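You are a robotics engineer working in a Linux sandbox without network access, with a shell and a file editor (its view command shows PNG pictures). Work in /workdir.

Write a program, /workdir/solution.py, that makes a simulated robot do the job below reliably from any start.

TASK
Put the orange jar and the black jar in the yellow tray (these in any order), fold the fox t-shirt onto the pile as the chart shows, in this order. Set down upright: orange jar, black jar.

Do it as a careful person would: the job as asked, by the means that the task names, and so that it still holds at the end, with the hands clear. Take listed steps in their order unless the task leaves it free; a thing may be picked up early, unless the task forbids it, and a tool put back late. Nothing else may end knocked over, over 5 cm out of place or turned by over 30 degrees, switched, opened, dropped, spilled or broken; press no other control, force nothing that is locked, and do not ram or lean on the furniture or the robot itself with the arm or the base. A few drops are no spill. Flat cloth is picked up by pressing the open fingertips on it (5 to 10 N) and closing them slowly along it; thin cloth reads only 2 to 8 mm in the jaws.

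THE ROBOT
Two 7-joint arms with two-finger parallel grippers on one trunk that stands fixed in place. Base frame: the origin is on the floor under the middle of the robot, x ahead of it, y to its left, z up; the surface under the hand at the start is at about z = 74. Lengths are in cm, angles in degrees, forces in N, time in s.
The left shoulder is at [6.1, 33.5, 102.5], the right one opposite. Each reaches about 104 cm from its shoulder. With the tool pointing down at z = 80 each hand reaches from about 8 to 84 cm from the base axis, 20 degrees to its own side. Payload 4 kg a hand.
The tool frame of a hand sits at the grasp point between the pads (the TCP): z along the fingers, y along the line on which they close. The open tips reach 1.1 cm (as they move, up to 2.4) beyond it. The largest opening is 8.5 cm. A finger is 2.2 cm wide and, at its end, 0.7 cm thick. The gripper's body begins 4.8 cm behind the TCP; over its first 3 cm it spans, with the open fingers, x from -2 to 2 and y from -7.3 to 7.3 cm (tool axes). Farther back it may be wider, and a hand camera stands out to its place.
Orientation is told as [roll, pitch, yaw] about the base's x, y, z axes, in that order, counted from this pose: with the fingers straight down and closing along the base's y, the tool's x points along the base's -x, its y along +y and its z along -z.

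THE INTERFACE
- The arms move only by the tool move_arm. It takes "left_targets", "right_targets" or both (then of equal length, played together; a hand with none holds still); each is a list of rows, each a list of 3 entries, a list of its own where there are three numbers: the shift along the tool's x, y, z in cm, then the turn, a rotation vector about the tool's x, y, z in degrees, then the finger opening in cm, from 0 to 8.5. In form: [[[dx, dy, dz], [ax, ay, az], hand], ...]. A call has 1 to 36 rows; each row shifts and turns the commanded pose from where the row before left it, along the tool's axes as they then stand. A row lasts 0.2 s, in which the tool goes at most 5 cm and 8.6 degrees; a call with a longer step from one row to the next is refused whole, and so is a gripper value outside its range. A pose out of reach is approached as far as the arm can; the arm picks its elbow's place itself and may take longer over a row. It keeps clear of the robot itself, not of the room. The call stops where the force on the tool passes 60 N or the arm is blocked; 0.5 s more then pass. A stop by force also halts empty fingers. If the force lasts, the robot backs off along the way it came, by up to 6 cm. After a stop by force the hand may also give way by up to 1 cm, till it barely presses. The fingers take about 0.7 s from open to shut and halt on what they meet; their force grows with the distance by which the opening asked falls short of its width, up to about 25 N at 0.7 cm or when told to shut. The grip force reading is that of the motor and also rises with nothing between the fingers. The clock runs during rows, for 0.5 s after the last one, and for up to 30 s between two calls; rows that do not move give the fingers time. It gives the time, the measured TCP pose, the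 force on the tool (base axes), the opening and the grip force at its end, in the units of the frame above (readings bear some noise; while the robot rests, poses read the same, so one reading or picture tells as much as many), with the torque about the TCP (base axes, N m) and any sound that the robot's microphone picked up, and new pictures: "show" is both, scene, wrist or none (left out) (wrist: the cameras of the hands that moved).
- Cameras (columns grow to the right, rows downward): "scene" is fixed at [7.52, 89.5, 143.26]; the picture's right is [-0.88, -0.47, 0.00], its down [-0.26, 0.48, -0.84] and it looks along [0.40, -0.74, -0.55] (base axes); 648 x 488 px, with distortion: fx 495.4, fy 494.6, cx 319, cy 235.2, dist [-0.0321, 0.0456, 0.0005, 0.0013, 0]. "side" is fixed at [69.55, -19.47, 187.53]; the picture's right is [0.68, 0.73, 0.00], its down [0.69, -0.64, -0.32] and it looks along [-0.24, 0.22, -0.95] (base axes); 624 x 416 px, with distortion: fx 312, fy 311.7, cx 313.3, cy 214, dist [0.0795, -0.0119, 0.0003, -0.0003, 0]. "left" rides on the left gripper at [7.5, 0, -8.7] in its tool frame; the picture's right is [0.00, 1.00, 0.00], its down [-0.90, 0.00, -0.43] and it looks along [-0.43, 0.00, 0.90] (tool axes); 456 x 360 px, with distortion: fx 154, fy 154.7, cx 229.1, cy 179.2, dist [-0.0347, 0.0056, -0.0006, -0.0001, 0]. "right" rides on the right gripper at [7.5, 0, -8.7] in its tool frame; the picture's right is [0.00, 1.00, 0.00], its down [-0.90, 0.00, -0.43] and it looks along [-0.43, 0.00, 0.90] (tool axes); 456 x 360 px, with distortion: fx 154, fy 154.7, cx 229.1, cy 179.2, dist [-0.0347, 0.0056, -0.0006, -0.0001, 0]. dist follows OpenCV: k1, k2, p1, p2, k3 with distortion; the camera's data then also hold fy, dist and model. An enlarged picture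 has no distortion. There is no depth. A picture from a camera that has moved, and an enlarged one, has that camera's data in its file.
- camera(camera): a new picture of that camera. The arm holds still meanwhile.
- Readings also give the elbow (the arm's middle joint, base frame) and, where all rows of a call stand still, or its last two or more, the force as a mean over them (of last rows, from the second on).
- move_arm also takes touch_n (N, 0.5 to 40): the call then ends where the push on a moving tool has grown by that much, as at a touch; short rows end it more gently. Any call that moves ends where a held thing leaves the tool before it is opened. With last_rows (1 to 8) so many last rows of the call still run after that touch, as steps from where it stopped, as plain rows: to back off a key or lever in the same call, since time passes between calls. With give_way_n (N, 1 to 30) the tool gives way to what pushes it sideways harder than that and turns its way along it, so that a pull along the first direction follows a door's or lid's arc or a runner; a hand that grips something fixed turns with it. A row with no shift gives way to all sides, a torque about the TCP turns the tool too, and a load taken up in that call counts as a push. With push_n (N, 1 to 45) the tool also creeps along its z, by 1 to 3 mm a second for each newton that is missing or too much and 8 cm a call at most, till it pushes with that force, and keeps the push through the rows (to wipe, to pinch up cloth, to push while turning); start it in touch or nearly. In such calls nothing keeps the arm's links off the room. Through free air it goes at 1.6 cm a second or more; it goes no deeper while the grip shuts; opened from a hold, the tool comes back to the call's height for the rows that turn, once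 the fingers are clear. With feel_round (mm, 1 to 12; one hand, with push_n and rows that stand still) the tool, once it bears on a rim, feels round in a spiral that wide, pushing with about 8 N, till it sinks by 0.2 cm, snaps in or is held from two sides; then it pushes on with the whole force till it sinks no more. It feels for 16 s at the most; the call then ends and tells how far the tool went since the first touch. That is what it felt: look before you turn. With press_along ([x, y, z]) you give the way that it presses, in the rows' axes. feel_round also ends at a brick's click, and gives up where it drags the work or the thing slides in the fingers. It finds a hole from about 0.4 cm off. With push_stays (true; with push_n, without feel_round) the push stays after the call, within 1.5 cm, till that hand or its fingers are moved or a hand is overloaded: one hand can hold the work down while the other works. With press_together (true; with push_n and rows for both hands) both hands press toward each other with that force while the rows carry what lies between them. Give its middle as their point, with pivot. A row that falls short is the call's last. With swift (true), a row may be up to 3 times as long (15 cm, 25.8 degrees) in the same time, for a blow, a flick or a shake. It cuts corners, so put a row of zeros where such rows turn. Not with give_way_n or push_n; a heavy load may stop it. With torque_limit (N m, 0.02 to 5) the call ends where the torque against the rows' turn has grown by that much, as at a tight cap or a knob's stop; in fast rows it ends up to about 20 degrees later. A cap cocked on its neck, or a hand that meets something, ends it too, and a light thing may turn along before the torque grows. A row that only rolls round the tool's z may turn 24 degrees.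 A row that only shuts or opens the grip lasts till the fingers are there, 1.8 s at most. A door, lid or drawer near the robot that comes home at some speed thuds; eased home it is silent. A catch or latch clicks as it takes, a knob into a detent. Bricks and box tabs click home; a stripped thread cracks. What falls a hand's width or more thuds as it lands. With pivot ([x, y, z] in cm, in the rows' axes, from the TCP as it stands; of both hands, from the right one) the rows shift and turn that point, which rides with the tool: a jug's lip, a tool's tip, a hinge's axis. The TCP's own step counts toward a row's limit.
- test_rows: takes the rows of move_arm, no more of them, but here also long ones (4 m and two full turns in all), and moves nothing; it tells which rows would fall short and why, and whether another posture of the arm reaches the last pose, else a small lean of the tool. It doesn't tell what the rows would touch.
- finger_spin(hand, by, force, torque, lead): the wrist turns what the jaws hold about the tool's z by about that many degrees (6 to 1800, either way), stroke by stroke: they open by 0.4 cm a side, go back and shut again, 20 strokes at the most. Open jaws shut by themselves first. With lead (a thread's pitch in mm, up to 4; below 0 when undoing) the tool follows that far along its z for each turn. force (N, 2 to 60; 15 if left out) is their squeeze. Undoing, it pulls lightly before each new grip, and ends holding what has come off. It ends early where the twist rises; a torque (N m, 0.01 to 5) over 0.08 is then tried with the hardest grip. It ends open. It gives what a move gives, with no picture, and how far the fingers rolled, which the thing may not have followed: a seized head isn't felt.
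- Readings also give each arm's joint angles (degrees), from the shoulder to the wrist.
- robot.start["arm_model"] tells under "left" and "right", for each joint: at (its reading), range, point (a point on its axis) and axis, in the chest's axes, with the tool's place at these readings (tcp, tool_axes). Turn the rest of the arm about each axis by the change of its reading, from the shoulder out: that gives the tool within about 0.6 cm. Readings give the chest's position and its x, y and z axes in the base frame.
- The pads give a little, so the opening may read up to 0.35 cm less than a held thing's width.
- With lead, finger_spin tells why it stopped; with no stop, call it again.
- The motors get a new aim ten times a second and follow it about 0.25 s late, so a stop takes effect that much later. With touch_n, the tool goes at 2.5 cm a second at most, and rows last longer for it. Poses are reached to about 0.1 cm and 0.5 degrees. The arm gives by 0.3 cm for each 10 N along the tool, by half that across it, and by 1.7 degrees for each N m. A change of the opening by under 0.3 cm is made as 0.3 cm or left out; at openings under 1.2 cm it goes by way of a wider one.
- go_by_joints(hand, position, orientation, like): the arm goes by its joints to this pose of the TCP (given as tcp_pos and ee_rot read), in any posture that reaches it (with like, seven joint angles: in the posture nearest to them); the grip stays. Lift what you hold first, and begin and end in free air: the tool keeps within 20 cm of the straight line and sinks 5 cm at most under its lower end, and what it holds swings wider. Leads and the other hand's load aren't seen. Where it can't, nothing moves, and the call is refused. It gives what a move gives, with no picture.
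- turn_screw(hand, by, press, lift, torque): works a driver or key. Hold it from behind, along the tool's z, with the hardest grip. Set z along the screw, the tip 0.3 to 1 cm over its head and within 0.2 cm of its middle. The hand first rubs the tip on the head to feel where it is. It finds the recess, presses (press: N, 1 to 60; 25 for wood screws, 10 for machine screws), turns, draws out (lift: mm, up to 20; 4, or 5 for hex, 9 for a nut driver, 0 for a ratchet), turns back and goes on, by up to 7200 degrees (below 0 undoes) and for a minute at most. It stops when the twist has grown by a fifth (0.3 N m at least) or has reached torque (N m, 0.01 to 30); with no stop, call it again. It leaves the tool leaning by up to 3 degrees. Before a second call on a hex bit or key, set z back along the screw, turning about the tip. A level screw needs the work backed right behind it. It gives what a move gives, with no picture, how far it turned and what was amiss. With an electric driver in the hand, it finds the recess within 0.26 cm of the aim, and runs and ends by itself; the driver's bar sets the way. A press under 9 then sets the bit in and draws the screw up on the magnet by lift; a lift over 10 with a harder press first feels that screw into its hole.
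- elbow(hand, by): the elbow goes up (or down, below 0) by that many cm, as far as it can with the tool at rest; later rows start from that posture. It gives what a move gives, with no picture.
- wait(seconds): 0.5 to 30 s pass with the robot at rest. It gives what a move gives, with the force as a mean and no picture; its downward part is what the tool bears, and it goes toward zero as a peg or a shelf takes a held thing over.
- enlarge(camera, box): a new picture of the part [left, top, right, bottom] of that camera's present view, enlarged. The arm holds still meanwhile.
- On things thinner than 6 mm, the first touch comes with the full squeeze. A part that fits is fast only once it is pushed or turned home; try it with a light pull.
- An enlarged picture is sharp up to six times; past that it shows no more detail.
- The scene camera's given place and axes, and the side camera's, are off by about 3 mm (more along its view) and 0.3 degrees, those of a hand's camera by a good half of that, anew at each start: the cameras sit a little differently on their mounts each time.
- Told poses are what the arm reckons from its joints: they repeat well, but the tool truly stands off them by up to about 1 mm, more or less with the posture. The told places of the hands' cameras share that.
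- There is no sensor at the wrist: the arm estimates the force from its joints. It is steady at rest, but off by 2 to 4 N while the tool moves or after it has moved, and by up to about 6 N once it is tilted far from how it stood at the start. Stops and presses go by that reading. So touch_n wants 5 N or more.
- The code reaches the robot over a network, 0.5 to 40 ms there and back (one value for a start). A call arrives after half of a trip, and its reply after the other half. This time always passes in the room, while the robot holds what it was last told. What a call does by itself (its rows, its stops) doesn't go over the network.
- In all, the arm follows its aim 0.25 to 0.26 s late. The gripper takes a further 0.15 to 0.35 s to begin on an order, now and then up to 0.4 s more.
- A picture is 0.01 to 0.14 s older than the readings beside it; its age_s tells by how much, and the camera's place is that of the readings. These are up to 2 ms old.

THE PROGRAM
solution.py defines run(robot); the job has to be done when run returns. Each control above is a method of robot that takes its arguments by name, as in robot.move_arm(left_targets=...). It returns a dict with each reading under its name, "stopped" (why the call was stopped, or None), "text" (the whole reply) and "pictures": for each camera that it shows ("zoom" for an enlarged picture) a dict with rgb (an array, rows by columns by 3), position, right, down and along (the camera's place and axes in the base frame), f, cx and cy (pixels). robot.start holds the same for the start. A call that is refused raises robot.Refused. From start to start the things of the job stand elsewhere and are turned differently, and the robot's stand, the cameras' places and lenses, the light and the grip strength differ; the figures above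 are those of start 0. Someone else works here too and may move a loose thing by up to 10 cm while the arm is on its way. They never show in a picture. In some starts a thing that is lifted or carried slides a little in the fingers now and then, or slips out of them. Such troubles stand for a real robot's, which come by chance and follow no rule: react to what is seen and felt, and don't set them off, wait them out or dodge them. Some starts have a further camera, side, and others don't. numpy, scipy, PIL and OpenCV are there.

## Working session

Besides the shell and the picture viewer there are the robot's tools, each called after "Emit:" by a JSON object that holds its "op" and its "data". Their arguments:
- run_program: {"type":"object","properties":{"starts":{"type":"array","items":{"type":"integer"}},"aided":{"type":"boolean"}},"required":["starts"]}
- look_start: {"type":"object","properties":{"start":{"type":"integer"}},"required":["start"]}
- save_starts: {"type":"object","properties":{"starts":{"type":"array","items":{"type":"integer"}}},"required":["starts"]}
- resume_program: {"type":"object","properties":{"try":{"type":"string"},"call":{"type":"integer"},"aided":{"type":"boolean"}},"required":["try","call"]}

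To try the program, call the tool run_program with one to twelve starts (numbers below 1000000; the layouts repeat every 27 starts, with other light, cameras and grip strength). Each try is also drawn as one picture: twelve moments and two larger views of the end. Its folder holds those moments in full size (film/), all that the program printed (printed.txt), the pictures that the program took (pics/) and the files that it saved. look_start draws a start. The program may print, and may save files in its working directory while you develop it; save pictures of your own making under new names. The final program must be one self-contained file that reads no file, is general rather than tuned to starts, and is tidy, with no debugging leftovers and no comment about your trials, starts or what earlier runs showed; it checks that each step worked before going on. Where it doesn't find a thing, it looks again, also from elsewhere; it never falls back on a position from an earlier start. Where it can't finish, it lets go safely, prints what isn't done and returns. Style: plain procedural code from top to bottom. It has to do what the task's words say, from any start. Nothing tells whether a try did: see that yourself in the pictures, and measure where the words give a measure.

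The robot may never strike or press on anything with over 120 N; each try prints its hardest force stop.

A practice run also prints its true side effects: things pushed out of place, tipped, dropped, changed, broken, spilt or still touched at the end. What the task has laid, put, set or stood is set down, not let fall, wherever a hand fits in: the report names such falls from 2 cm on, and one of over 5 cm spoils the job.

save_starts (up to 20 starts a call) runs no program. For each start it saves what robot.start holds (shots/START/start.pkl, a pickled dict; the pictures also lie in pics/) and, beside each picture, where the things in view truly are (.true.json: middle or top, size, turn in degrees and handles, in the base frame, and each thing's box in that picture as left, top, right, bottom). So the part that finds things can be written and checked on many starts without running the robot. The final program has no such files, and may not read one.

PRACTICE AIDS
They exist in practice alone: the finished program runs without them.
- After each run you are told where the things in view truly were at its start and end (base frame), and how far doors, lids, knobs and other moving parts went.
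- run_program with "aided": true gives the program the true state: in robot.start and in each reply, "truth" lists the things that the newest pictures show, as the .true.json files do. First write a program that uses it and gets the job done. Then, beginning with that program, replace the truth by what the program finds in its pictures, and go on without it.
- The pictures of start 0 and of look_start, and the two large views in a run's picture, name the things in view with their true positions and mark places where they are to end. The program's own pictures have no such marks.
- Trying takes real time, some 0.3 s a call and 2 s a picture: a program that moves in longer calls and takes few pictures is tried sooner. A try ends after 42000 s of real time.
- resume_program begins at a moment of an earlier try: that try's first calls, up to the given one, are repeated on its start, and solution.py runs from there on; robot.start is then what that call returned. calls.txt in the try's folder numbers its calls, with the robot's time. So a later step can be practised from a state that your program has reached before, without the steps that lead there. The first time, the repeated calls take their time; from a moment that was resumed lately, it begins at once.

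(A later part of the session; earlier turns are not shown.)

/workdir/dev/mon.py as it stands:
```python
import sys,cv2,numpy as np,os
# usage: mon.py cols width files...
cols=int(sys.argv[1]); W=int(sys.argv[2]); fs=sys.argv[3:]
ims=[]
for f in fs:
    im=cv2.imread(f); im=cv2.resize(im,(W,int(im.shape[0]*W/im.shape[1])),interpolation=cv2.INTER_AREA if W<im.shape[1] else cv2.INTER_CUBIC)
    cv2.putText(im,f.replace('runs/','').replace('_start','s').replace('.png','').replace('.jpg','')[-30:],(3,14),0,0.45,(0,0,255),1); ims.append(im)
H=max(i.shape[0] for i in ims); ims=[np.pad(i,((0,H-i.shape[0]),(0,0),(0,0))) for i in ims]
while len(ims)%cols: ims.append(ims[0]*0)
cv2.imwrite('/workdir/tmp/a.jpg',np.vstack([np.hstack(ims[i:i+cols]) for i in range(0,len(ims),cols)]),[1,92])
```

```bash
cd /workdir/runs; python3 ../dev/mon.py 4 400 $(for s in 24 4 20 9; do ls 007_start$s/p*look_for*.jpg | sed -n '1p;$p'; done)
```

```text
(no output)
```

View /workdir/tmp/a.jpg

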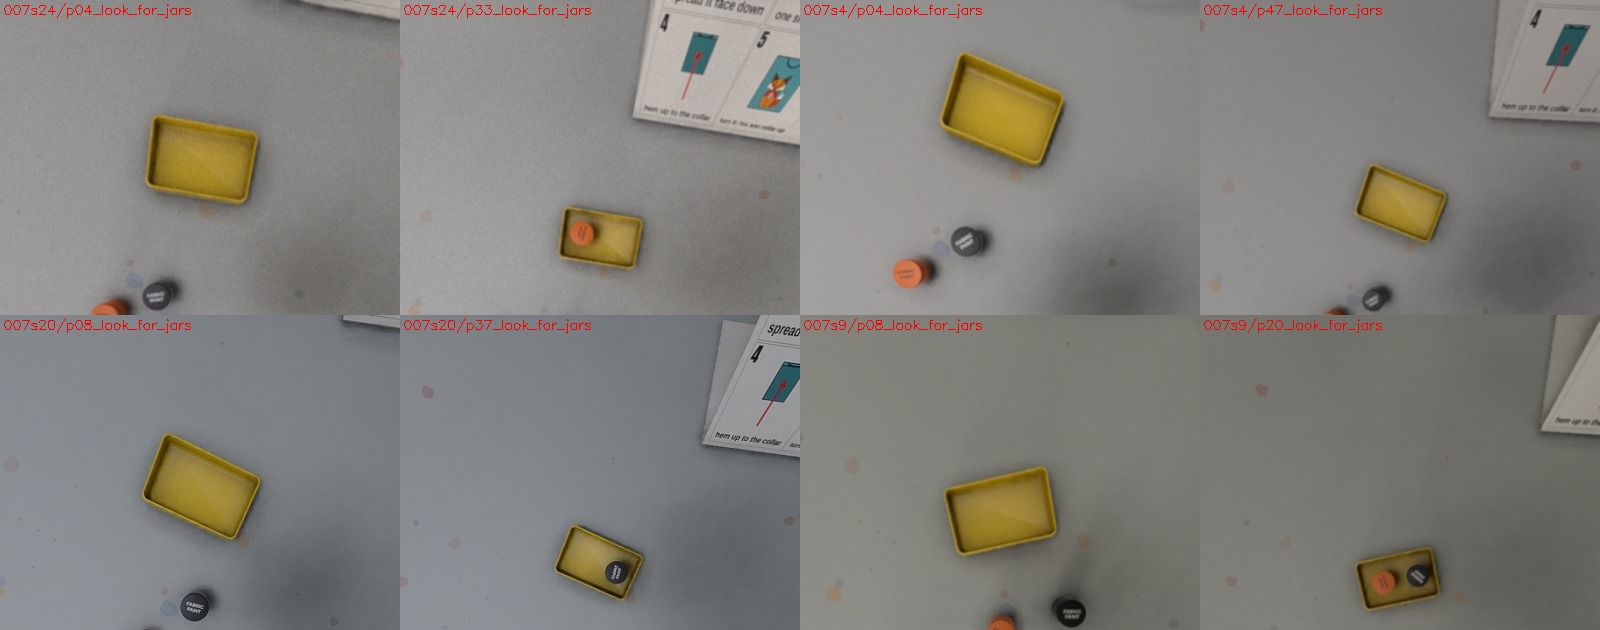

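```bash
cd /workdir; ls; ls runs | tail -30; wc -l src/* dev/*
```

```text
dev
pics
runs
shots
solution.py
src
start0
tmp
005_start15
005_start16
005_start17
005_start18
005_start19
005_start20
006_start13
006_start14
006_start15
006_start33
006_start41
006_start42
006_start6
006_start60
006_start68
006_start69
006_start95
006_start96
007_start0
007_start11
007_start12
007_start14
007_start18
007_start19
007_start20
007_start24
007_start26
007_start4
007_start7
007_start9
  181 src/a_motion.py
  155 src/b_pictures.py
  162 src/c_room.py
  155 src/d_jars.py
   36 dev/dbg.py
   28 dev/e1.py
    9 dev/e2.py
   35 dev/e3.py
   11 dev/e4.py
    8 dev/ed.py
   49 dev/lib0.py
   10 dev/mon.py
   10 dev/mont.py
   25 dev/off.py
   12 dev/ov.py
    9 dev/summ.py
   13 dev/t1.py
   10 dev/t2.py
  918 total
```

```bash
cd /workdir; cat src/a_motion.py src/b_pictures.py
```

```text
import cv2
import numpy as np
from scipy import ndimage, optimize
from scipy.spatial.transform import Rotation

HANDS = ("left", "right")
TABLE = 74.0
SHOULDER = {"left": np.array([6.1, 33.5, 102.5]), "right": np.array([6.1, -33.5, 102.5])}
UPPER_ARM, FOREARM, HAND_LENGTH = 42.1, 31.4, 31.0

state = {}


class Unfinished(Exception):
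    """A step of the job could not be done."""


# ---------------------------------------------------------------- geometry

def unit(degrees):
    return np.array([np.cos(np.radians(degrees)), np.sin(np.radians(degrees))])


def bearing(vector):
    return float(np.degrees(np.arctan2(vector[1], vector[0])))


def wrap(degrees, period=360.0):
    return (degrees + period / 2) % period - period / 2


def norm(vector):
    return float(np.linalg.norm(vector))


def at(xy, height):
    """The point over xy at a height above the table."""
    return np.array([xy[0], xy[1], TABLE + height])


def to_world(frame, local):
    """A frame is (x, y, angle) on the table; local points are (along, to the left)."""
    return np.asarray(frame[:2]) + np.asarray(local, float) @ np.array([unit(frame[2]), unit(frame[2] + 90)])


def to_local(frame, points):
    return (np.asarray(points, float)[..., :2] - frame[:2]) @ np.array([unit(frame[2]), unit(frame[2] + 90)]).T


# ---------------------------------------------------------------- arms
# A pose is [x, y, z, heading, lean x, lean y, opening]. The heading is the side on which
# the hand's camera sits; the lean tilts the fingers from straight down, in degrees.

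def tool_axes(pose):
    x = unit(pose[3])
    upright = np.array([[x[0], x[1], 0], [x[1], -x[0], 0], [0, 0, -1]])
    return cv2.Rodrigues(np.radians([pose[5], -pose[4], 0]))[0] @ upright


def outward(hand, point):
    return bearing(np.asarray(point)[:2] - SHOULDER[hand][:2])


def wrist_of(pose):
    return pose[:3] - HAND_LENGTH * tool_axes(pose)[:, 2]


def strain(hand, pose):
    """Above zero where the arm would be too stretched or its wrist too bent."""
    line = wrist_of(pose) - SHOULDER[hand]
    span = norm(line)
    if span > 71.5:
        return span - 71.5 + 10
    slope = np.arcsin(line[2] / span)
    slope -= np.arccos(np.clip((span ** 2 + FOREARM ** 2 - UPPER_ARM ** 2) / (2 * span * FOREARM), -1, 1))
    forearm = np.append(unit(bearing(line)) * np.cos(slope), np.sin(slope))
    return (np.degrees(np.arccos(forearm @ tool_axes(pose)[:, 2])) - 112) / 10


def make_pose(hand, point, heading, opening, lean=(0, 0)):
    """A pose at the point, leaning outward as much as the arm needs to get there."""
    for extra in range(0, 100, 2):
        pose = np.array([*point, heading, *(np.asarray(lean) + extra * unit(outward(hand, point))), opening], float)
        if strain(hand, pose) <= 0:
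            break
    centre = outward(hand, wrist_of(pose))
    pose[3] = centre + wrap(heading - centre)
    return pose


def measured_pose(hand):
    reading = state["reading"]
    axes = Rotation.from_euler("xyz", reading[hand + "_ee_rot"], degrees=True).as_matrix() * [-1, 1, -1]
    lean = unit(bearing(axes[:, 2])) * np.degrees(np.arccos(np.clip(-axes[2, 2], -1, 1)))
    heading = bearing(Rotation.from_rotvec([-lean[1], lean[0], 0], degrees=True).apply(axes[:, 0]))
    pose = np.array([*reading[hand + "_tcp_pos"], heading, *lean, state["opening"][hand]])
    roll = reading[hand + "_joint angles"][6] * (1 if hand == "right" else -1)
    centre = outward(hand, wrist_of(pose)) + roll
    pose[3] = centre + wrap(heading - centre)
    return pose


def pose_of(hand):
    return state["aim"][hand].copy()


def width_of(hand):
    return state["reading"][hand + "_width"]


def changed(pose, shift=(0, 0, 0), opening=None):
    pose = pose.copy()
    pose[:3] += shift
    if opening is not None:
        pose[6] = opening
    return pose


def move(ways, pace=4.8, **options):
    """Takes each hand through its poses, at most pace cm a row; the hands keep in step."""
    ways = {hand: np.atleast_2d(way) for hand, way in ways.items()}
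    legs = max(len(way) for way in ways.values())
    paces = np.broadcast_to(pace, legs)
    if paces.max() > 5:
        options["swift"] = True
    track = {hand: [pose_of(hand)] for hand in ways}
    for leg in range(legs):
        ends = {hand: way[min(leg, len(way) - 1)] for hand, way in ways.items()}
        count = 1
        for hand, end in ends.items():
            gap = end - track[hand][-1]
            turn = np.hypot(gap[3], norm(gap[4:6])) + 0.4 * min(abs(gap[3]), norm(gap[4:6]))
            count = max(count, int(np.ceil(max(norm(gap[:3]) / paces[leg], turn / (16 if paces[leg] > 5 else 8.4)))))
        for hand, end in ends.items():
            track[hand] += [changed(pose, opening=end[6]) for pose in np.linspace(track[hand][-1], end, count + 1)[1:]]
    rows = {hand: [] for hand in ways}
    for hand, poses in track.items():
        axes = [tool_axes(pose) for pose in poses]
        for i in range(len(poses) - 1):
            shift = axes[i].T @ (poses[i + 1][:3] - poses[i][:3])
            turn = Rotation.from_matrix(axes[i].T @ axes[i + 1]).as_rotvec(degrees=True)
            rows[hand].append([shift.tolist(), turn.tolist(), float(poses[i + 1][6])])
    for first in range(0, len(rows[hand]), 36):
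        targets = {hand + "_targets": part[first:first + 36] for hand, part in rows.items()}
        state["reading"] = state["robot"].move_arm(**targets, **options)
        if state["reading"]["stopped"]:
            break
    arrived = not state["reading"]["stopped"]
    for hand in ways:
        end = track[hand][-1]
        state["opening"][hand] = end[6]
        actual = measured_pose(hand)
        miss = norm(actual[:3] - end[:3]) + 0.1 * norm(actual[3:6] - end[3:6])
        slack = 1.0 if end[2] < TABLE + 3.2 else 0.22
        state["aim"][hand] = end if miss < slack and not state["reading"]["stopped"] else actual
        arrived = arrived and miss < 1.5
    log_move(ways, track)  #DBG
    return arrived


def tip_height(pose):
    """How far the lowest fingertip corner lies under the TCP."""
    reach = 2.4 - 5.7 * (1 - np.sqrt(1 - ((pose[6] / 2 - 0.55) / 5.7) ** 2))
    x, y, z = tool_axes(pose)[2]
    return -z * reach + 1.1 * abs(x) + (pose[6] / 2 + 0.7) * abs(y)


def tips_at(pose, height):
    pose = pose.copy()
    pose[2] = TABLE + height + tip_height(pose)
    return pose


def begin(robot):
    state.clear()
    state.update(robot=robot, reading=robot.start)
    state["opening"] = {hand: min(8.5, robot.start[hand + "_width"]) for hand in HANDS}
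    state["opening"] = {hand: w if robot.start[hand + "_grip_force"] < 5 else 0 for hand, w in state["opening"].items()}  #DBG
    state["aim"] = {hand: measured_pose(hand) for hand in HANDS}


# ---------------------------------------------------------------- pictures
# Pictures are redrawn as maps of a level plane: rows run along x, columns along y.

CELL = 0.2
MAP_ORIGIN = np.array([12.0, -105.0])
MAP_SHAPE = (500, 1000)
MAP_XY = np.stack(np.indices(MAP_SHAPE), -1).astype(np.float32) * CELL + MAP_ORIGIN.astype(np.float32)


def take_picture(camera, box=None):
    if box is None:
        reply = state["robot"].camera(camera=camera)
    else:
        reply = state["robot"].enlarge(camera=camera, box=[int(round(edge)) for edge in box])
    log_truth(reply)  #DBG
    return reply["pictures"][camera if box is None else "zoom"]


def project(picture, points):
    """Pixel columns and rows of points in the base frame; far outside for those not in view."""
    axes = np.array([picture["right"], picture["down"], picture["along"]], np.float32)
    local = (np.asarray(points, np.float32) - np.asarray(picture["position"], np.float32)) @ axes.T
    depth = np.maximum(local[..., 2], 1e-3)
    x, y = np.clip(local[..., 0] / depth, -3, 3), np.clip(local[..., 1] / depth, -3, 3)
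    if picture.get("dist") is not None:
        k1, k2, p1, p2, k3 = (float(k) for k in picture["dist"])
        r2 = x * x + y * y
        gain = np.where(r2 < 5, 1 + r2 * (k1 + r2 * (k2 + r2 * k3)), 1)
        x, y = x * gain + 2 * p1 * x * y + p2 * (r2 + 2 * x * x), y * gain + p1 * (r2 + 2 * y * y) + 2 * p2 * x * y
    return np.stack([picture["cx"] + picture["f"] * x, picture["cy"] + picture.get("fy", picture["f"]) * y], -1)


def to_map(picture, height, layer=None):
    """The picture, or a layer made from it, drawn onto the plane at that height above the table."""
    points = np.dstack([MAP_XY, np.full(MAP_SHAPE, TABLE + height, np.float32)])
    pixels = project(picture, points).astype(np.float32)
    return cv2.remap(picture["rgb"] if layer is None else layer.astype(np.float32), pixels, None, cv2.INTER_LINEAR)


def aimed_picture(hand, centre, radius, height=0.0):
    """An enlarged picture of a patch of the table, from the part of the view that the fingers leave free."""
    whole = take_picture(hand)
    rows, columns = whole["rgb"].shape[:2]
    ring = project(whole, [at(np.asarray(centre)[:2] + radius * unit(angle), height) for angle in range(0, 360, 30)])
    free = free_rows(whole)
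    low, high = np.maximum(ring.min(0), 0), np.minimum(ring.max(0), [columns, free])
    tall = np.clip(max(high[1] - low[1], (high[0] - low[0]) * rows / columns), rows / 6, free)
    half = np.array([tall * columns / rows, tall]) / 2
    middle = np.clip((low + high) / 2, half, [columns, free] - half)
    return take_picture(hand, [*(middle - half), *(middle + half)])


def free_rows(picture):
    """The rows of a hand's picture that lie above its fingers."""
    return int(picture["cy"] + 0.07 * picture["f"])


def colours(hand, picture):
    """Layers that tell how teal, orange, yellow, dark or table-like each pixel is: positive means yes."""
    rgb = cv2.GaussianBlur(picture["rgb"].astype(np.float32), (0, 0), 0.7)
    seen = np.zeros(rgb.shape[:2], bool)
    seen[1:max(free_rows(picture), 2), 1:-1] = True
    seen[-1] = False
    samples = rgb[seen][::7]
    if hand not in state.setdefault("cast", {}):
        bright = samples[samples.min(1) >= np.median(samples.min(1))]
        state["cast"][hand] = np.median(bright / bright.mean(1, keepdims=True), 0)
    samples = samples / state["cast"][hand]
    plain = samples[(np.ptp(samples, axis=1) < 0.12 * samples.max(1)) & (samples.min(1) > 50)]
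    rgb /= np.median(plain, 0) * state["cast"][hand] if len(plain) > 200 else 150 * state["cast"][hand]
    red, green, blue = rgb.transpose(2, 0, 1)
    top = rgb.max(2) + 0.08
    layers = {
        "teal": (np.minimum(green, 1.1 * blue) - red) / top - 0.18,
        "warm": (red - blue) / top - 0.42,
        "orange": np.minimum((red - blue) / top - 0.36, (red - green) / top - 0.26),
        "yellow": np.minimum((green - blue) / top - 0.28, 0.27 - (red - green) / top),
        "dark": np.log(0.8 / (top + 2 * np.maximum(red - blue, 0))),
        "table": np.minimum(rgb.min(2) - 0.5, 0.14 - np.ptp(rgb, axis=2) / top),
        "light": rgb.mean(2),
        "seen": np.ones_like(top),
    }
    return {name: layer * seen for name, layer in layers.items()}


def look(hand, centre=None, radius=None, height=0.0):
    """A view: a new picture of a hand's camera with its colour layers."""
    picture = take_picture(hand) if centre is None else aimed_picture(hand, centre, radius, height)
    picture["hand"] = hand; save_pic(picture, sys._getframe(1).f_code.co_name)  #DBG
    return {**picture, **colours(hand, picture)}


def mask_of(view, colour, height=0.0):
    return to_map(view, height, view[colour]) > 0


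def disc(radius):
    size = 2 * int(round(radius / CELL)) + 1
    return cv2.getStructuringElement(cv2.MORPH_ELLIPSE, (size, size))


def grown(mask, radius):
    """The mask widened by a radius in cm, or narrowed if that is negative."""
    return (cv2.dilate if radius > 0 else cv2.erode)(mask.astype(np.uint8), disc(abs(radius))) > 0


def blobs(mask, least):
    """The connected parts of a mask with at least that many square cm, the largest first."""
    _, labels, stats, _ = cv2.connectedComponentsWithStats(mask.astype(np.uint8))
    areas = stats[1:, cv2.CC_STAT_AREA] * CELL ** 2
    return [labels == i + 1 for i in np.argsort(-areas)[:8] if areas[i] >= least]


def area_of(mask):
    return np.count_nonzero(mask) * CELL ** 2


def outline_of(mask):
    """The outer contour of a mask's largest part, anticlockwise seen from above."""
    contours, _ = cv2.findContours(mask.astype(np.uint8), cv2.RETR_EXTERNAL, cv2.CHAIN_APPROX_NONE)
    points = (max(contours, key=cv2.contourArea)[:, 0, ::-1] * CELL + MAP_ORIGIN).astype(np.float32)
    return points if cv2.contourArea(points, True) > 0 else points[::-1].copy()


def drawn(polygon):
    cells = np.round((np.asarray(polygon) - MAP_ORIGIN)[:, ::-1] / CELL * 16).astype(np.int32)
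    return cv2.fillPoly(np.zeros(MAP_SHAPE, np.uint8), [cells], 1, shift=4) > 0


def hull_of(points):
    return cv2.convexHull(np.ascontiguousarray(points, np.float32))[:, 0]


def sample(layer, points):
    cells = (np.asarray(points) - MAP_ORIGIN) / CELL
    return ndimage.map_coordinates(layer, [cells[..., 0], cells[..., 1]], order=1, mode="nearest")


def box_around(points):
    """The frame, length and width of the smallest rectangle around the points."""
    centre, size, angle = cv2.minAreaRect(np.ascontiguousarray(points, np.float32))
    return np.array([*centre, angle + (90 if size[1] > size[0] else 0)]), max(size), min(size)


def rectangle(frame, length, width):
    return to_world(frame, np.array([[1, 1], [-1, 1], [-1, -1], [1, -1]]) * [length / 2, width / 2])


def hidden_by(view, footprint, height):
    """The part of the table that a block on this footprint covers in a view."""
    eye = np.asarray(view["position"])
    top = eye[:2] + (footprint - eye[:2]) * (eye[2] - TABLE) / (eye[2] - TABLE - height)
    return drawn(hull_of(np.vstack([footprint, top])))
```

```bash
cd /workdir; cat src/c_room.py src/d_jars.py
```

```text
# ---------------------------------------------------------------- the things on the table

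JAR_WIDTH, JAR_HEIGHT = 4.1, 5.3
TRAY_LENGTH, TRAY_WIDTH, TRAY_RIM, TRAY_FLOOR = 15.0, 9.5, 2.5, 0.4
PILE_LENGTH, PILE_WIDTH, PILE_HEIGHT = 22.9, 18.9, 4.2
CHART_WIDTH, CHART_DEPTH, CHART_HEIGHT = 42.0, 19.3, 26.5
PRINT_ON_PILE = (3.5, -0.55, -12.5)


def on_table():
    return MAP_XY[..., 0] > state["edge"] + 0.4


def find_edge(views):
    """The x of the table's near edge."""
    near = np.abs(MAP_XY[0, :, 1]) < 25
    table = np.any([mask_of(view, "table") for view in views], 0)[:200, near].mean(1)
    return float(MAP_XY[np.argmin(np.cumsum(table - 0.45)), 0, 0])


def find_tray(view):
    for blob in blobs(grown(grown(mask_of(view, "yellow", TRAY_RIM) & on_table(), 0.6), -0.6), 35):
        frame, length, width = box_around(MAP_XY[blob])
        if abs(length - TRAY_LENGTH) < 2.5 and abs(width - TRAY_WIDTH) < 2.5:
            return frame
    return None


def find_pile(view):
    """The frame of the pile's top shirt, pointing to its collar, from the fox printed on it."""
    teal = mask_of(view, "teal", PILE_HEIGHT)
    warm = mask_of(view, "warm", PILE_HEIGHT) & on_table()
    for blob in blobs(grown(grown(warm, 0.8), -0.8), 25):
        fox = drawn(hull_of(MAP_XY[blob]))
        if area_of(fox) > 130 or teal[grown(fox, 2.5) & ~grown(fox, 1)].mean() < 0.7:
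            continue
        points = MAP_XY[blobs(grown(fox, 1.0) & ~teal, 0)[0]].astype(float)
        centre = points.mean(0)
        axis = np.linalg.eigh(np.cov(points.T))[1][:, 1]
        band = np.array([[along, side] for along in (10.5, 11.5) for side in range(-6, 7)])
        ahead, behind = (sample(teal.astype(np.float32), to_world([*centre, bearing(way)], band)).mean()
                         for way in (axis, -axis))
        angle = bearing(axis if ahead - behind + 0.5 * axis[0] > 0 else -axis) + PRINT_ON_PILE[2]
        return np.array([*to_world([*centre, angle], PRINT_ON_PILE[:2]), angle])
    return None


def pile_cover(view):
    return hidden_by(view, rectangle(state["pile"], PILE_LENGTH + 2.6, PILE_WIDTH + 3.4), PILE_HEIGHT)


def find_chart(view, taken):
    """The frame at the middle of the chart's foot, pointing to its back, from its lowest line of print."""
    light = view["light"]
    paper = cv2.morphologyEx(light, cv2.MORPH_CLOSE, np.ones((7, 7), np.uint8))
    marks = to_map(view, 0, (paper - light) / (paper + 0.05) * (paper > 0.6)) > 0.17
    marks &= (MAP_XY[..., 0] > state["edge"] + 35) & ~taken & grown(mask_of(view, "seen"), -1.5)
    clusters = blobs(grown(marks, 3), 500)
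    if not clusters:
        return None
    points = MAP_XY[clusters[0] & marks]
    hull = hull_of(points)
    sides = np.roll(hull, -1, 0) - hull
    front = np.argmin(sides[:, 1] + 0.5 * np.abs(sides[:, 0]))
    frame = np.array([*hull[front], bearing(sides[front]) + 90])
    local = to_local(frame, points)
    row = local[local[:, 0] < 3, 1]
    if abs(np.ptp(row) - CHART_WIDTH) > 16:
        return None
    return np.array([*to_world(frame, [-0.5, row.max() - CHART_WIDTH / 2]), frame[2]])


def clearance(points, radii=0.0):
    """How far balls at these points stay from the pile, the tray with the jars and the chart."""
    points = np.asarray(points, float)
    height = points[..., 2] - TABLE

    def from_block(local, length, width, top):
        gaps = np.stack([np.abs(local[..., 0]) - length / 2, np.abs(local[..., 1]) - width / 2, height - top])
        return np.linalg.norm(np.maximum(gaps, 0), axis=0) + np.minimum(gaps.max(0), 0)

    pile = from_block(to_local(state["pile"], points), PILE_LENGTH + 2, PILE_WIDTH + 2, PILE_HEIGHT)
    tray = from_block(to_local(state["tray"], points), TRAY_LENGTH, TRAY_WIDTH, JAR_HEIGHT + TRAY_FLOOR)
    local = to_local(state["chart"], points)
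    chart = from_block(local - [CHART_DEPTH / 2, 0], CHART_DEPTH, CHART_WIDTH, CHART_HEIGHT)
    chart = np.maximum(chart, 0.4 * height - 0.92 * local[..., 0])
    return np.minimum(np.minimum(pile, tray), chart) - radii


def hand_balls(pose):
    """Balls that cover a hand, its camera and its wrist."""
    half = pose[6] / 2
    balls = [[0, 0, -10, 4.5], [0, 0, -17, 4.8], [0, 0, -24, 4.8], [0, 0, -31, 6], [7.5, 0, -10, 3]]
    for side in (-1, 1):
        balls += [[0, side * (half + 0.3), 1.4, 1.2], [0, side * (half + 1.5), -2.5, 1.8],
                  [0, side * 5.2, -6.3, 2.2], [6, side * 3, -16, 2.5]]
    balls = np.array(balls)
    return pose[:3] + balls[:, :3] @ tool_axes(pose).T, balls[:, 3]


def awkwardness(hand, pose):
    """A cost for a pose: near things, near the end of the wrist's roll, or out of reach."""
    roll = abs(pose[3] - outward(hand, wrist_of(pose)))
    room = clearance(*hand_balls(pose)).min()
    return 3 * max(0, 2 - room) ** 2 + max(0, roll - 145) ** 2 / 60 + 10 * max(0, strain(hand, pose))


def lookout(hand, centre, height=44.0, lean=15.0):
    """The pose from which a hand's camera has that place in the middle of its free view."""
    back = 6 + (height + 10) * np.tan(np.radians(lean - 3))
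    return make_pose(hand, at([max(centre[0] - back, 24), centre[1]], height), 0, 8.5, (lean, 0))


def resting(hand):
    return make_pose(hand, at([36, 0.95 * SHOULDER[hand][1]], 36), 0, 8.5)


def survey_front():
    """Finds the table's edge, the tray and the pile."""
    for spread, ahead in ((26, 42), (32, 46), (18, 44)):
        move({"left": lookout("left", (ahead, spread)), "right": lookout("right", (ahead, -spread))}, pace=10)
        views = [look(hand) for hand in HANDS]
        state.setdefault("edge", find_edge(views))
        trays = [frame for frame in map(find_tray, views) if frame is not None]
        piles = [frame for frame in map(find_pile, views) if frame is not None]
        if trays and piles:
            state["tray"], state["pile"] = trays[0], piles[-1]
            return
    raise Unfinished("the tray or the pile was not found")


def chart_cover(view):
    foot = rectangle([*to_world(state["chart"], [CHART_DEPTH / 2, 0]), state["chart"][2]], CHART_DEPTH, CHART_WIDTH)
    top = to_world(state["chart"], [[13, CHART_WIDTH / 2], [13, -CHART_WIDTH / 2]])
    eye = np.asarray(view["position"])
    top = eye[:2] + (top - eye[:2]) * (eye[2] - TABLE) / max(eye[2] - TABLE - CHART_HEIGHT, 5)
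    return drawn(hull_of(np.vstack([foot, top])))


def survey_back():
    """Finds the chart and the crumpled shirt."""
    between = (state["tray"][1] + state["pile"][1]) / 2
    for ahead, aside in ((52, -18), (58, -10), (48, -26)):
        centre = np.array([state["edge"] + ahead, between + aside])
        move({"left": resting("left"), "right": lookout("right", centre, 44, 27)}, pace=10)
        view = look("right", centre + [8, -aside], 38)
        tray = hidden_by(view, rectangle(state["tray"], TRAY_LENGTH, TRAY_WIDTH), JAR_HEIGHT)
        cloth = np.any([drawn(outline_of(blob)) for blob in blobs(mask_of(view, "teal"), 1)] + [tray], 0)
        chart = find_chart(view, grown(cloth, 2))
        if chart is None:
            continue
        state["chart"] = chart
        view = look("right")
        heaps = blobs(mask_of(view, "teal") & ~pile_cover(view) & ~chart_cover(view), 120)
        if heaps:
            far = MAP_XY[heaps[0]].mean(0).astype(float)
            state["shirt"] = far + 0.1 * (view["position"][:2] - far)
            log("SURVEY", *[x for k in ("edge", "tray", "pile", "chart", "shirt") for x in (k, state[k])])  #DBG
            return
    raise Unfinished("the chart or the shirt was not found")


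# ---------------------------------------------------------------- the jars

JARS = {"black jar": "dark", "orange jar": "orange"}


def jar_contrast(view, layer, places):
    """How much higher a map layer is just inside than just outside the outlines of jars standing there."""
    eye = np.asarray(view["position"])
    floor = TRAY_FLOOR * in_tray(places)[:, None, None]
    normals = unit(np.arange(0, 360, 15)).T
    rims = [eye[:2] + (places[:, None] + radius * normals - eye[:2]) * (eye[2] - TABLE) / (eye[2] - TABLE - floor - level)
            for radius, level in ((JAR_WIDTH / 2 - 0.1, 0.2), (JAR_WIDTH / 2, JAR_HEIGHT))]
    outline = np.where(((rims[0] - rims[1]) * normals).sum(2, keepdims=True) > 0, *rims)
    steps = sample(layer, outline - 0.3 * normals) - sample(layer, outline + 0.3 * normals)
    return (np.sign(steps) * np.sqrt(np.abs(steps))).mean(1)


def find_jar(view, name):
    """The middle of a jar that stands on the table or in the tray."""
    layer = to_map(view, 0, view[JARS[name]])
    free = on_table() & (to_local(state["chart"], MAP_XY)[..., 0] < 0) & ~pile_cover(view)
    free &= ~grown(grown(mask_of(view, "teal", JAR_HEIGHT / 2), -1.0), 3) & grown(mask_of(view, "seen"), -2.4)
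    likely = grown(grown(mask_of(view, JARS[name], JAR_HEIGHT / 2), 0.6), -1.6) & free
    places = MAP_XY[likely].astype(float)
    if len(places) == 0:
        return None
    contrast = jar_contrast(view, layer, places)
    log("   jar", name, places[np.argmax(contrast)], contrast.max())  #DBG
    if contrast.max() < 0.45:
        return None
    near = np.linalg.norm(places - places[np.argmax(contrast)], axis=1) < 0.5
    return places[near & (contrast > 0.95 * contrast.max())].mean(0)


def in_tray(places):
    return np.all(np.abs(to_local(state["tray"], places)) < [TRAY_LENGTH / 2 - 1, TRAY_WIDTH / 2 - 1], -1)


def look_for_jars(hand):
    """Where the jars stand; the tray's place is renewed too."""
    found = {}
    middle = np.array([state["edge"] + 24, state["tray"][1]])
    for shift, height in (((0, 0), 30), ((0, -14), 40), ((0, 14), 40), ((12, 0), 40)):
        move({hand: lookout(hand, middle + shift, height)}, pace=10)
        view = look(hand, middle + shift, 40)
        tray = find_tray(view)
        if tray is not None:
            state["tray"] = tray
        for name in JARS:
            place = find_jar(view, name)
            if place is not None:
                found[name] = place
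        if len(found) == len(JARS) and tray is not None:
            break
    log("JARS", {k: np.round(v, 1).tolist() for k, v in found.items()}, state["tray"])  #DBG
    return found


def jar_heading(hand, place, others):
    """A heading at which the open fingers pass the other jar and the tray's rim."""
    def cost(heading):
        fingers = np.array([place + side * unit(heading + 90) for side in (-6, -4, 4, 6)])
        room = [np.linalg.norm(fingers - other, axis=1).min() - JAR_WIDTH / 2 for other in others]
        rim = np.abs(to_local(state["tray"], fingers[1:3])) - [TRAY_LENGTH / 2, TRAY_WIDTH / 2]
        return abs(heading - outward(hand, place)) / 200 - min(room + [np.abs(rim.max(1)).min(), 4])

    return min(outward(hand, place) + np.arange(-90, 91, 10), key=cost)


def holds_jar(hand):
    return JAR_WIDTH - 0.8 < width_of(hand) < JAR_WIDTH + 0.4


def let_go_and_rise(hand, opening=6.0):
    opened = changed(pose_of(hand), opening=opening)
    move({hand: opened})
    move({hand: changed(opened, (0, 0, max(0, TABLE + 13 - opened[2])))}, pace=3)


def pick_jar(hand, name, place, others):
    for _ in range(4):
        heading = jar_heading(hand, place, others)
        move({hand: make_pose(hand, at(place - 1.5 * unit(heading), 11), heading, 7.5)}, pace=8)
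        seen = find_jar(look(hand), name)
        if seen is None:
            return False
        moved, place = norm(seen - place), seen
        if moved < 1.2:
            break
    move({hand: make_pose(hand, at(place, 8.5), heading, 7.5)})
    if move({hand: make_pose(hand, at(place, 3.5), heading, 7.5)}, pace=1, touch_n=12):
        move({hand: changed(pose_of(hand), opening=0)})
        if holds_jar(hand):
            return True
    let_go_and_rise(hand, 7.5)
    return False


def free_slot(place, others):
    """The end of the tray that is farther from a jar in it, or else from the jar that is still to come."""
    slots = to_world(state["tray"], [[-3.3, 0], [3.3, 0]])
    return max(slots, key=lambda slot: norm(slot - others[0]) if others else -norm(slot - place))


def place_jar(hand, others):
    """Carries the held jar over the tray's rim and sets it down; False if it got lost on the way."""
    start = pose_of(hand)
    way = np.linspace(start[:2], free_slot(start[:2], others), 20)
    crowded = any(np.linalg.norm(way - other, axis=1).min() < 8 and not in_tray(other) for other in others)
    height = 3.5 + (JAR_HEIGHT if crowded else TRAY_RIM) + 3
    move({hand: changed(start, (0, 0, TABLE + height - start[2]))}, pace=2)
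    for _ in range(4):
        slot = free_slot(start[:2], others)
        heading = outward(hand, slot) + wrap(state["tray"][2] - outward(hand, slot), 180)
        if abs(wrap(bearing(state["tray"][:2] - slot) - outward(hand, slot))) < 150:
            heading = bearing(state["tray"][:2] - slot)
        if holds_jar(hand):
            move({hand: make_pose(hand, at(slot - 4 * unit(heading), height), heading, 0)}, pace=3)
        if not holds_jar(hand):
            let_go_and_rise(hand, 7.5)
            return False
        tray = find_tray(look(hand))
        log("TRAY", tray)  #DBG
        if tray is None:
            height = min(height + 7, 24)
            continue
        moved = norm(tray[:2] - state["tray"][:2])
        state["tray"] = tray
        if moved < 1.2:
            break
    slot = free_slot(start[:2], others)
    move({hand: [make_pose(hand, at(slot, level), heading, 0) for level in (height, 8.5)]}, pace=3)
    if holds_jar(hand):
        move({hand: make_pose(hand, at(slot, 3.2 + TRAY_FLOOR), heading, 0)}, pace=0.4, touch_n=7)
    held = holds_jar(hand)
    let_go_and_rise(hand, 5.6)
    return held


def put_jars_in_tray():
    hand = "left" if state["tray"][1] > -8 else "right"
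    idle = HANDS[1 - HANDS.index(hand)]
    move({idle: resting(idle)}, pace=10)
    for _ in range(9):
        jars = look_for_jars(hand)
        waiting = [name for name, place in jars.items() if not in_tray(place)]
        if not waiting:
            break
        name = min(waiting, key=lambda jar: norm(jars[jar] - state["tray"][:2]))
        others = [place for other, place in jars.items() if other != name]
        if pick_jar(hand, name, jars[name], others):
            place_jar(hand, others)
    return [name for name in JARS if name not in jars or not in_tray(jars[name])]
```

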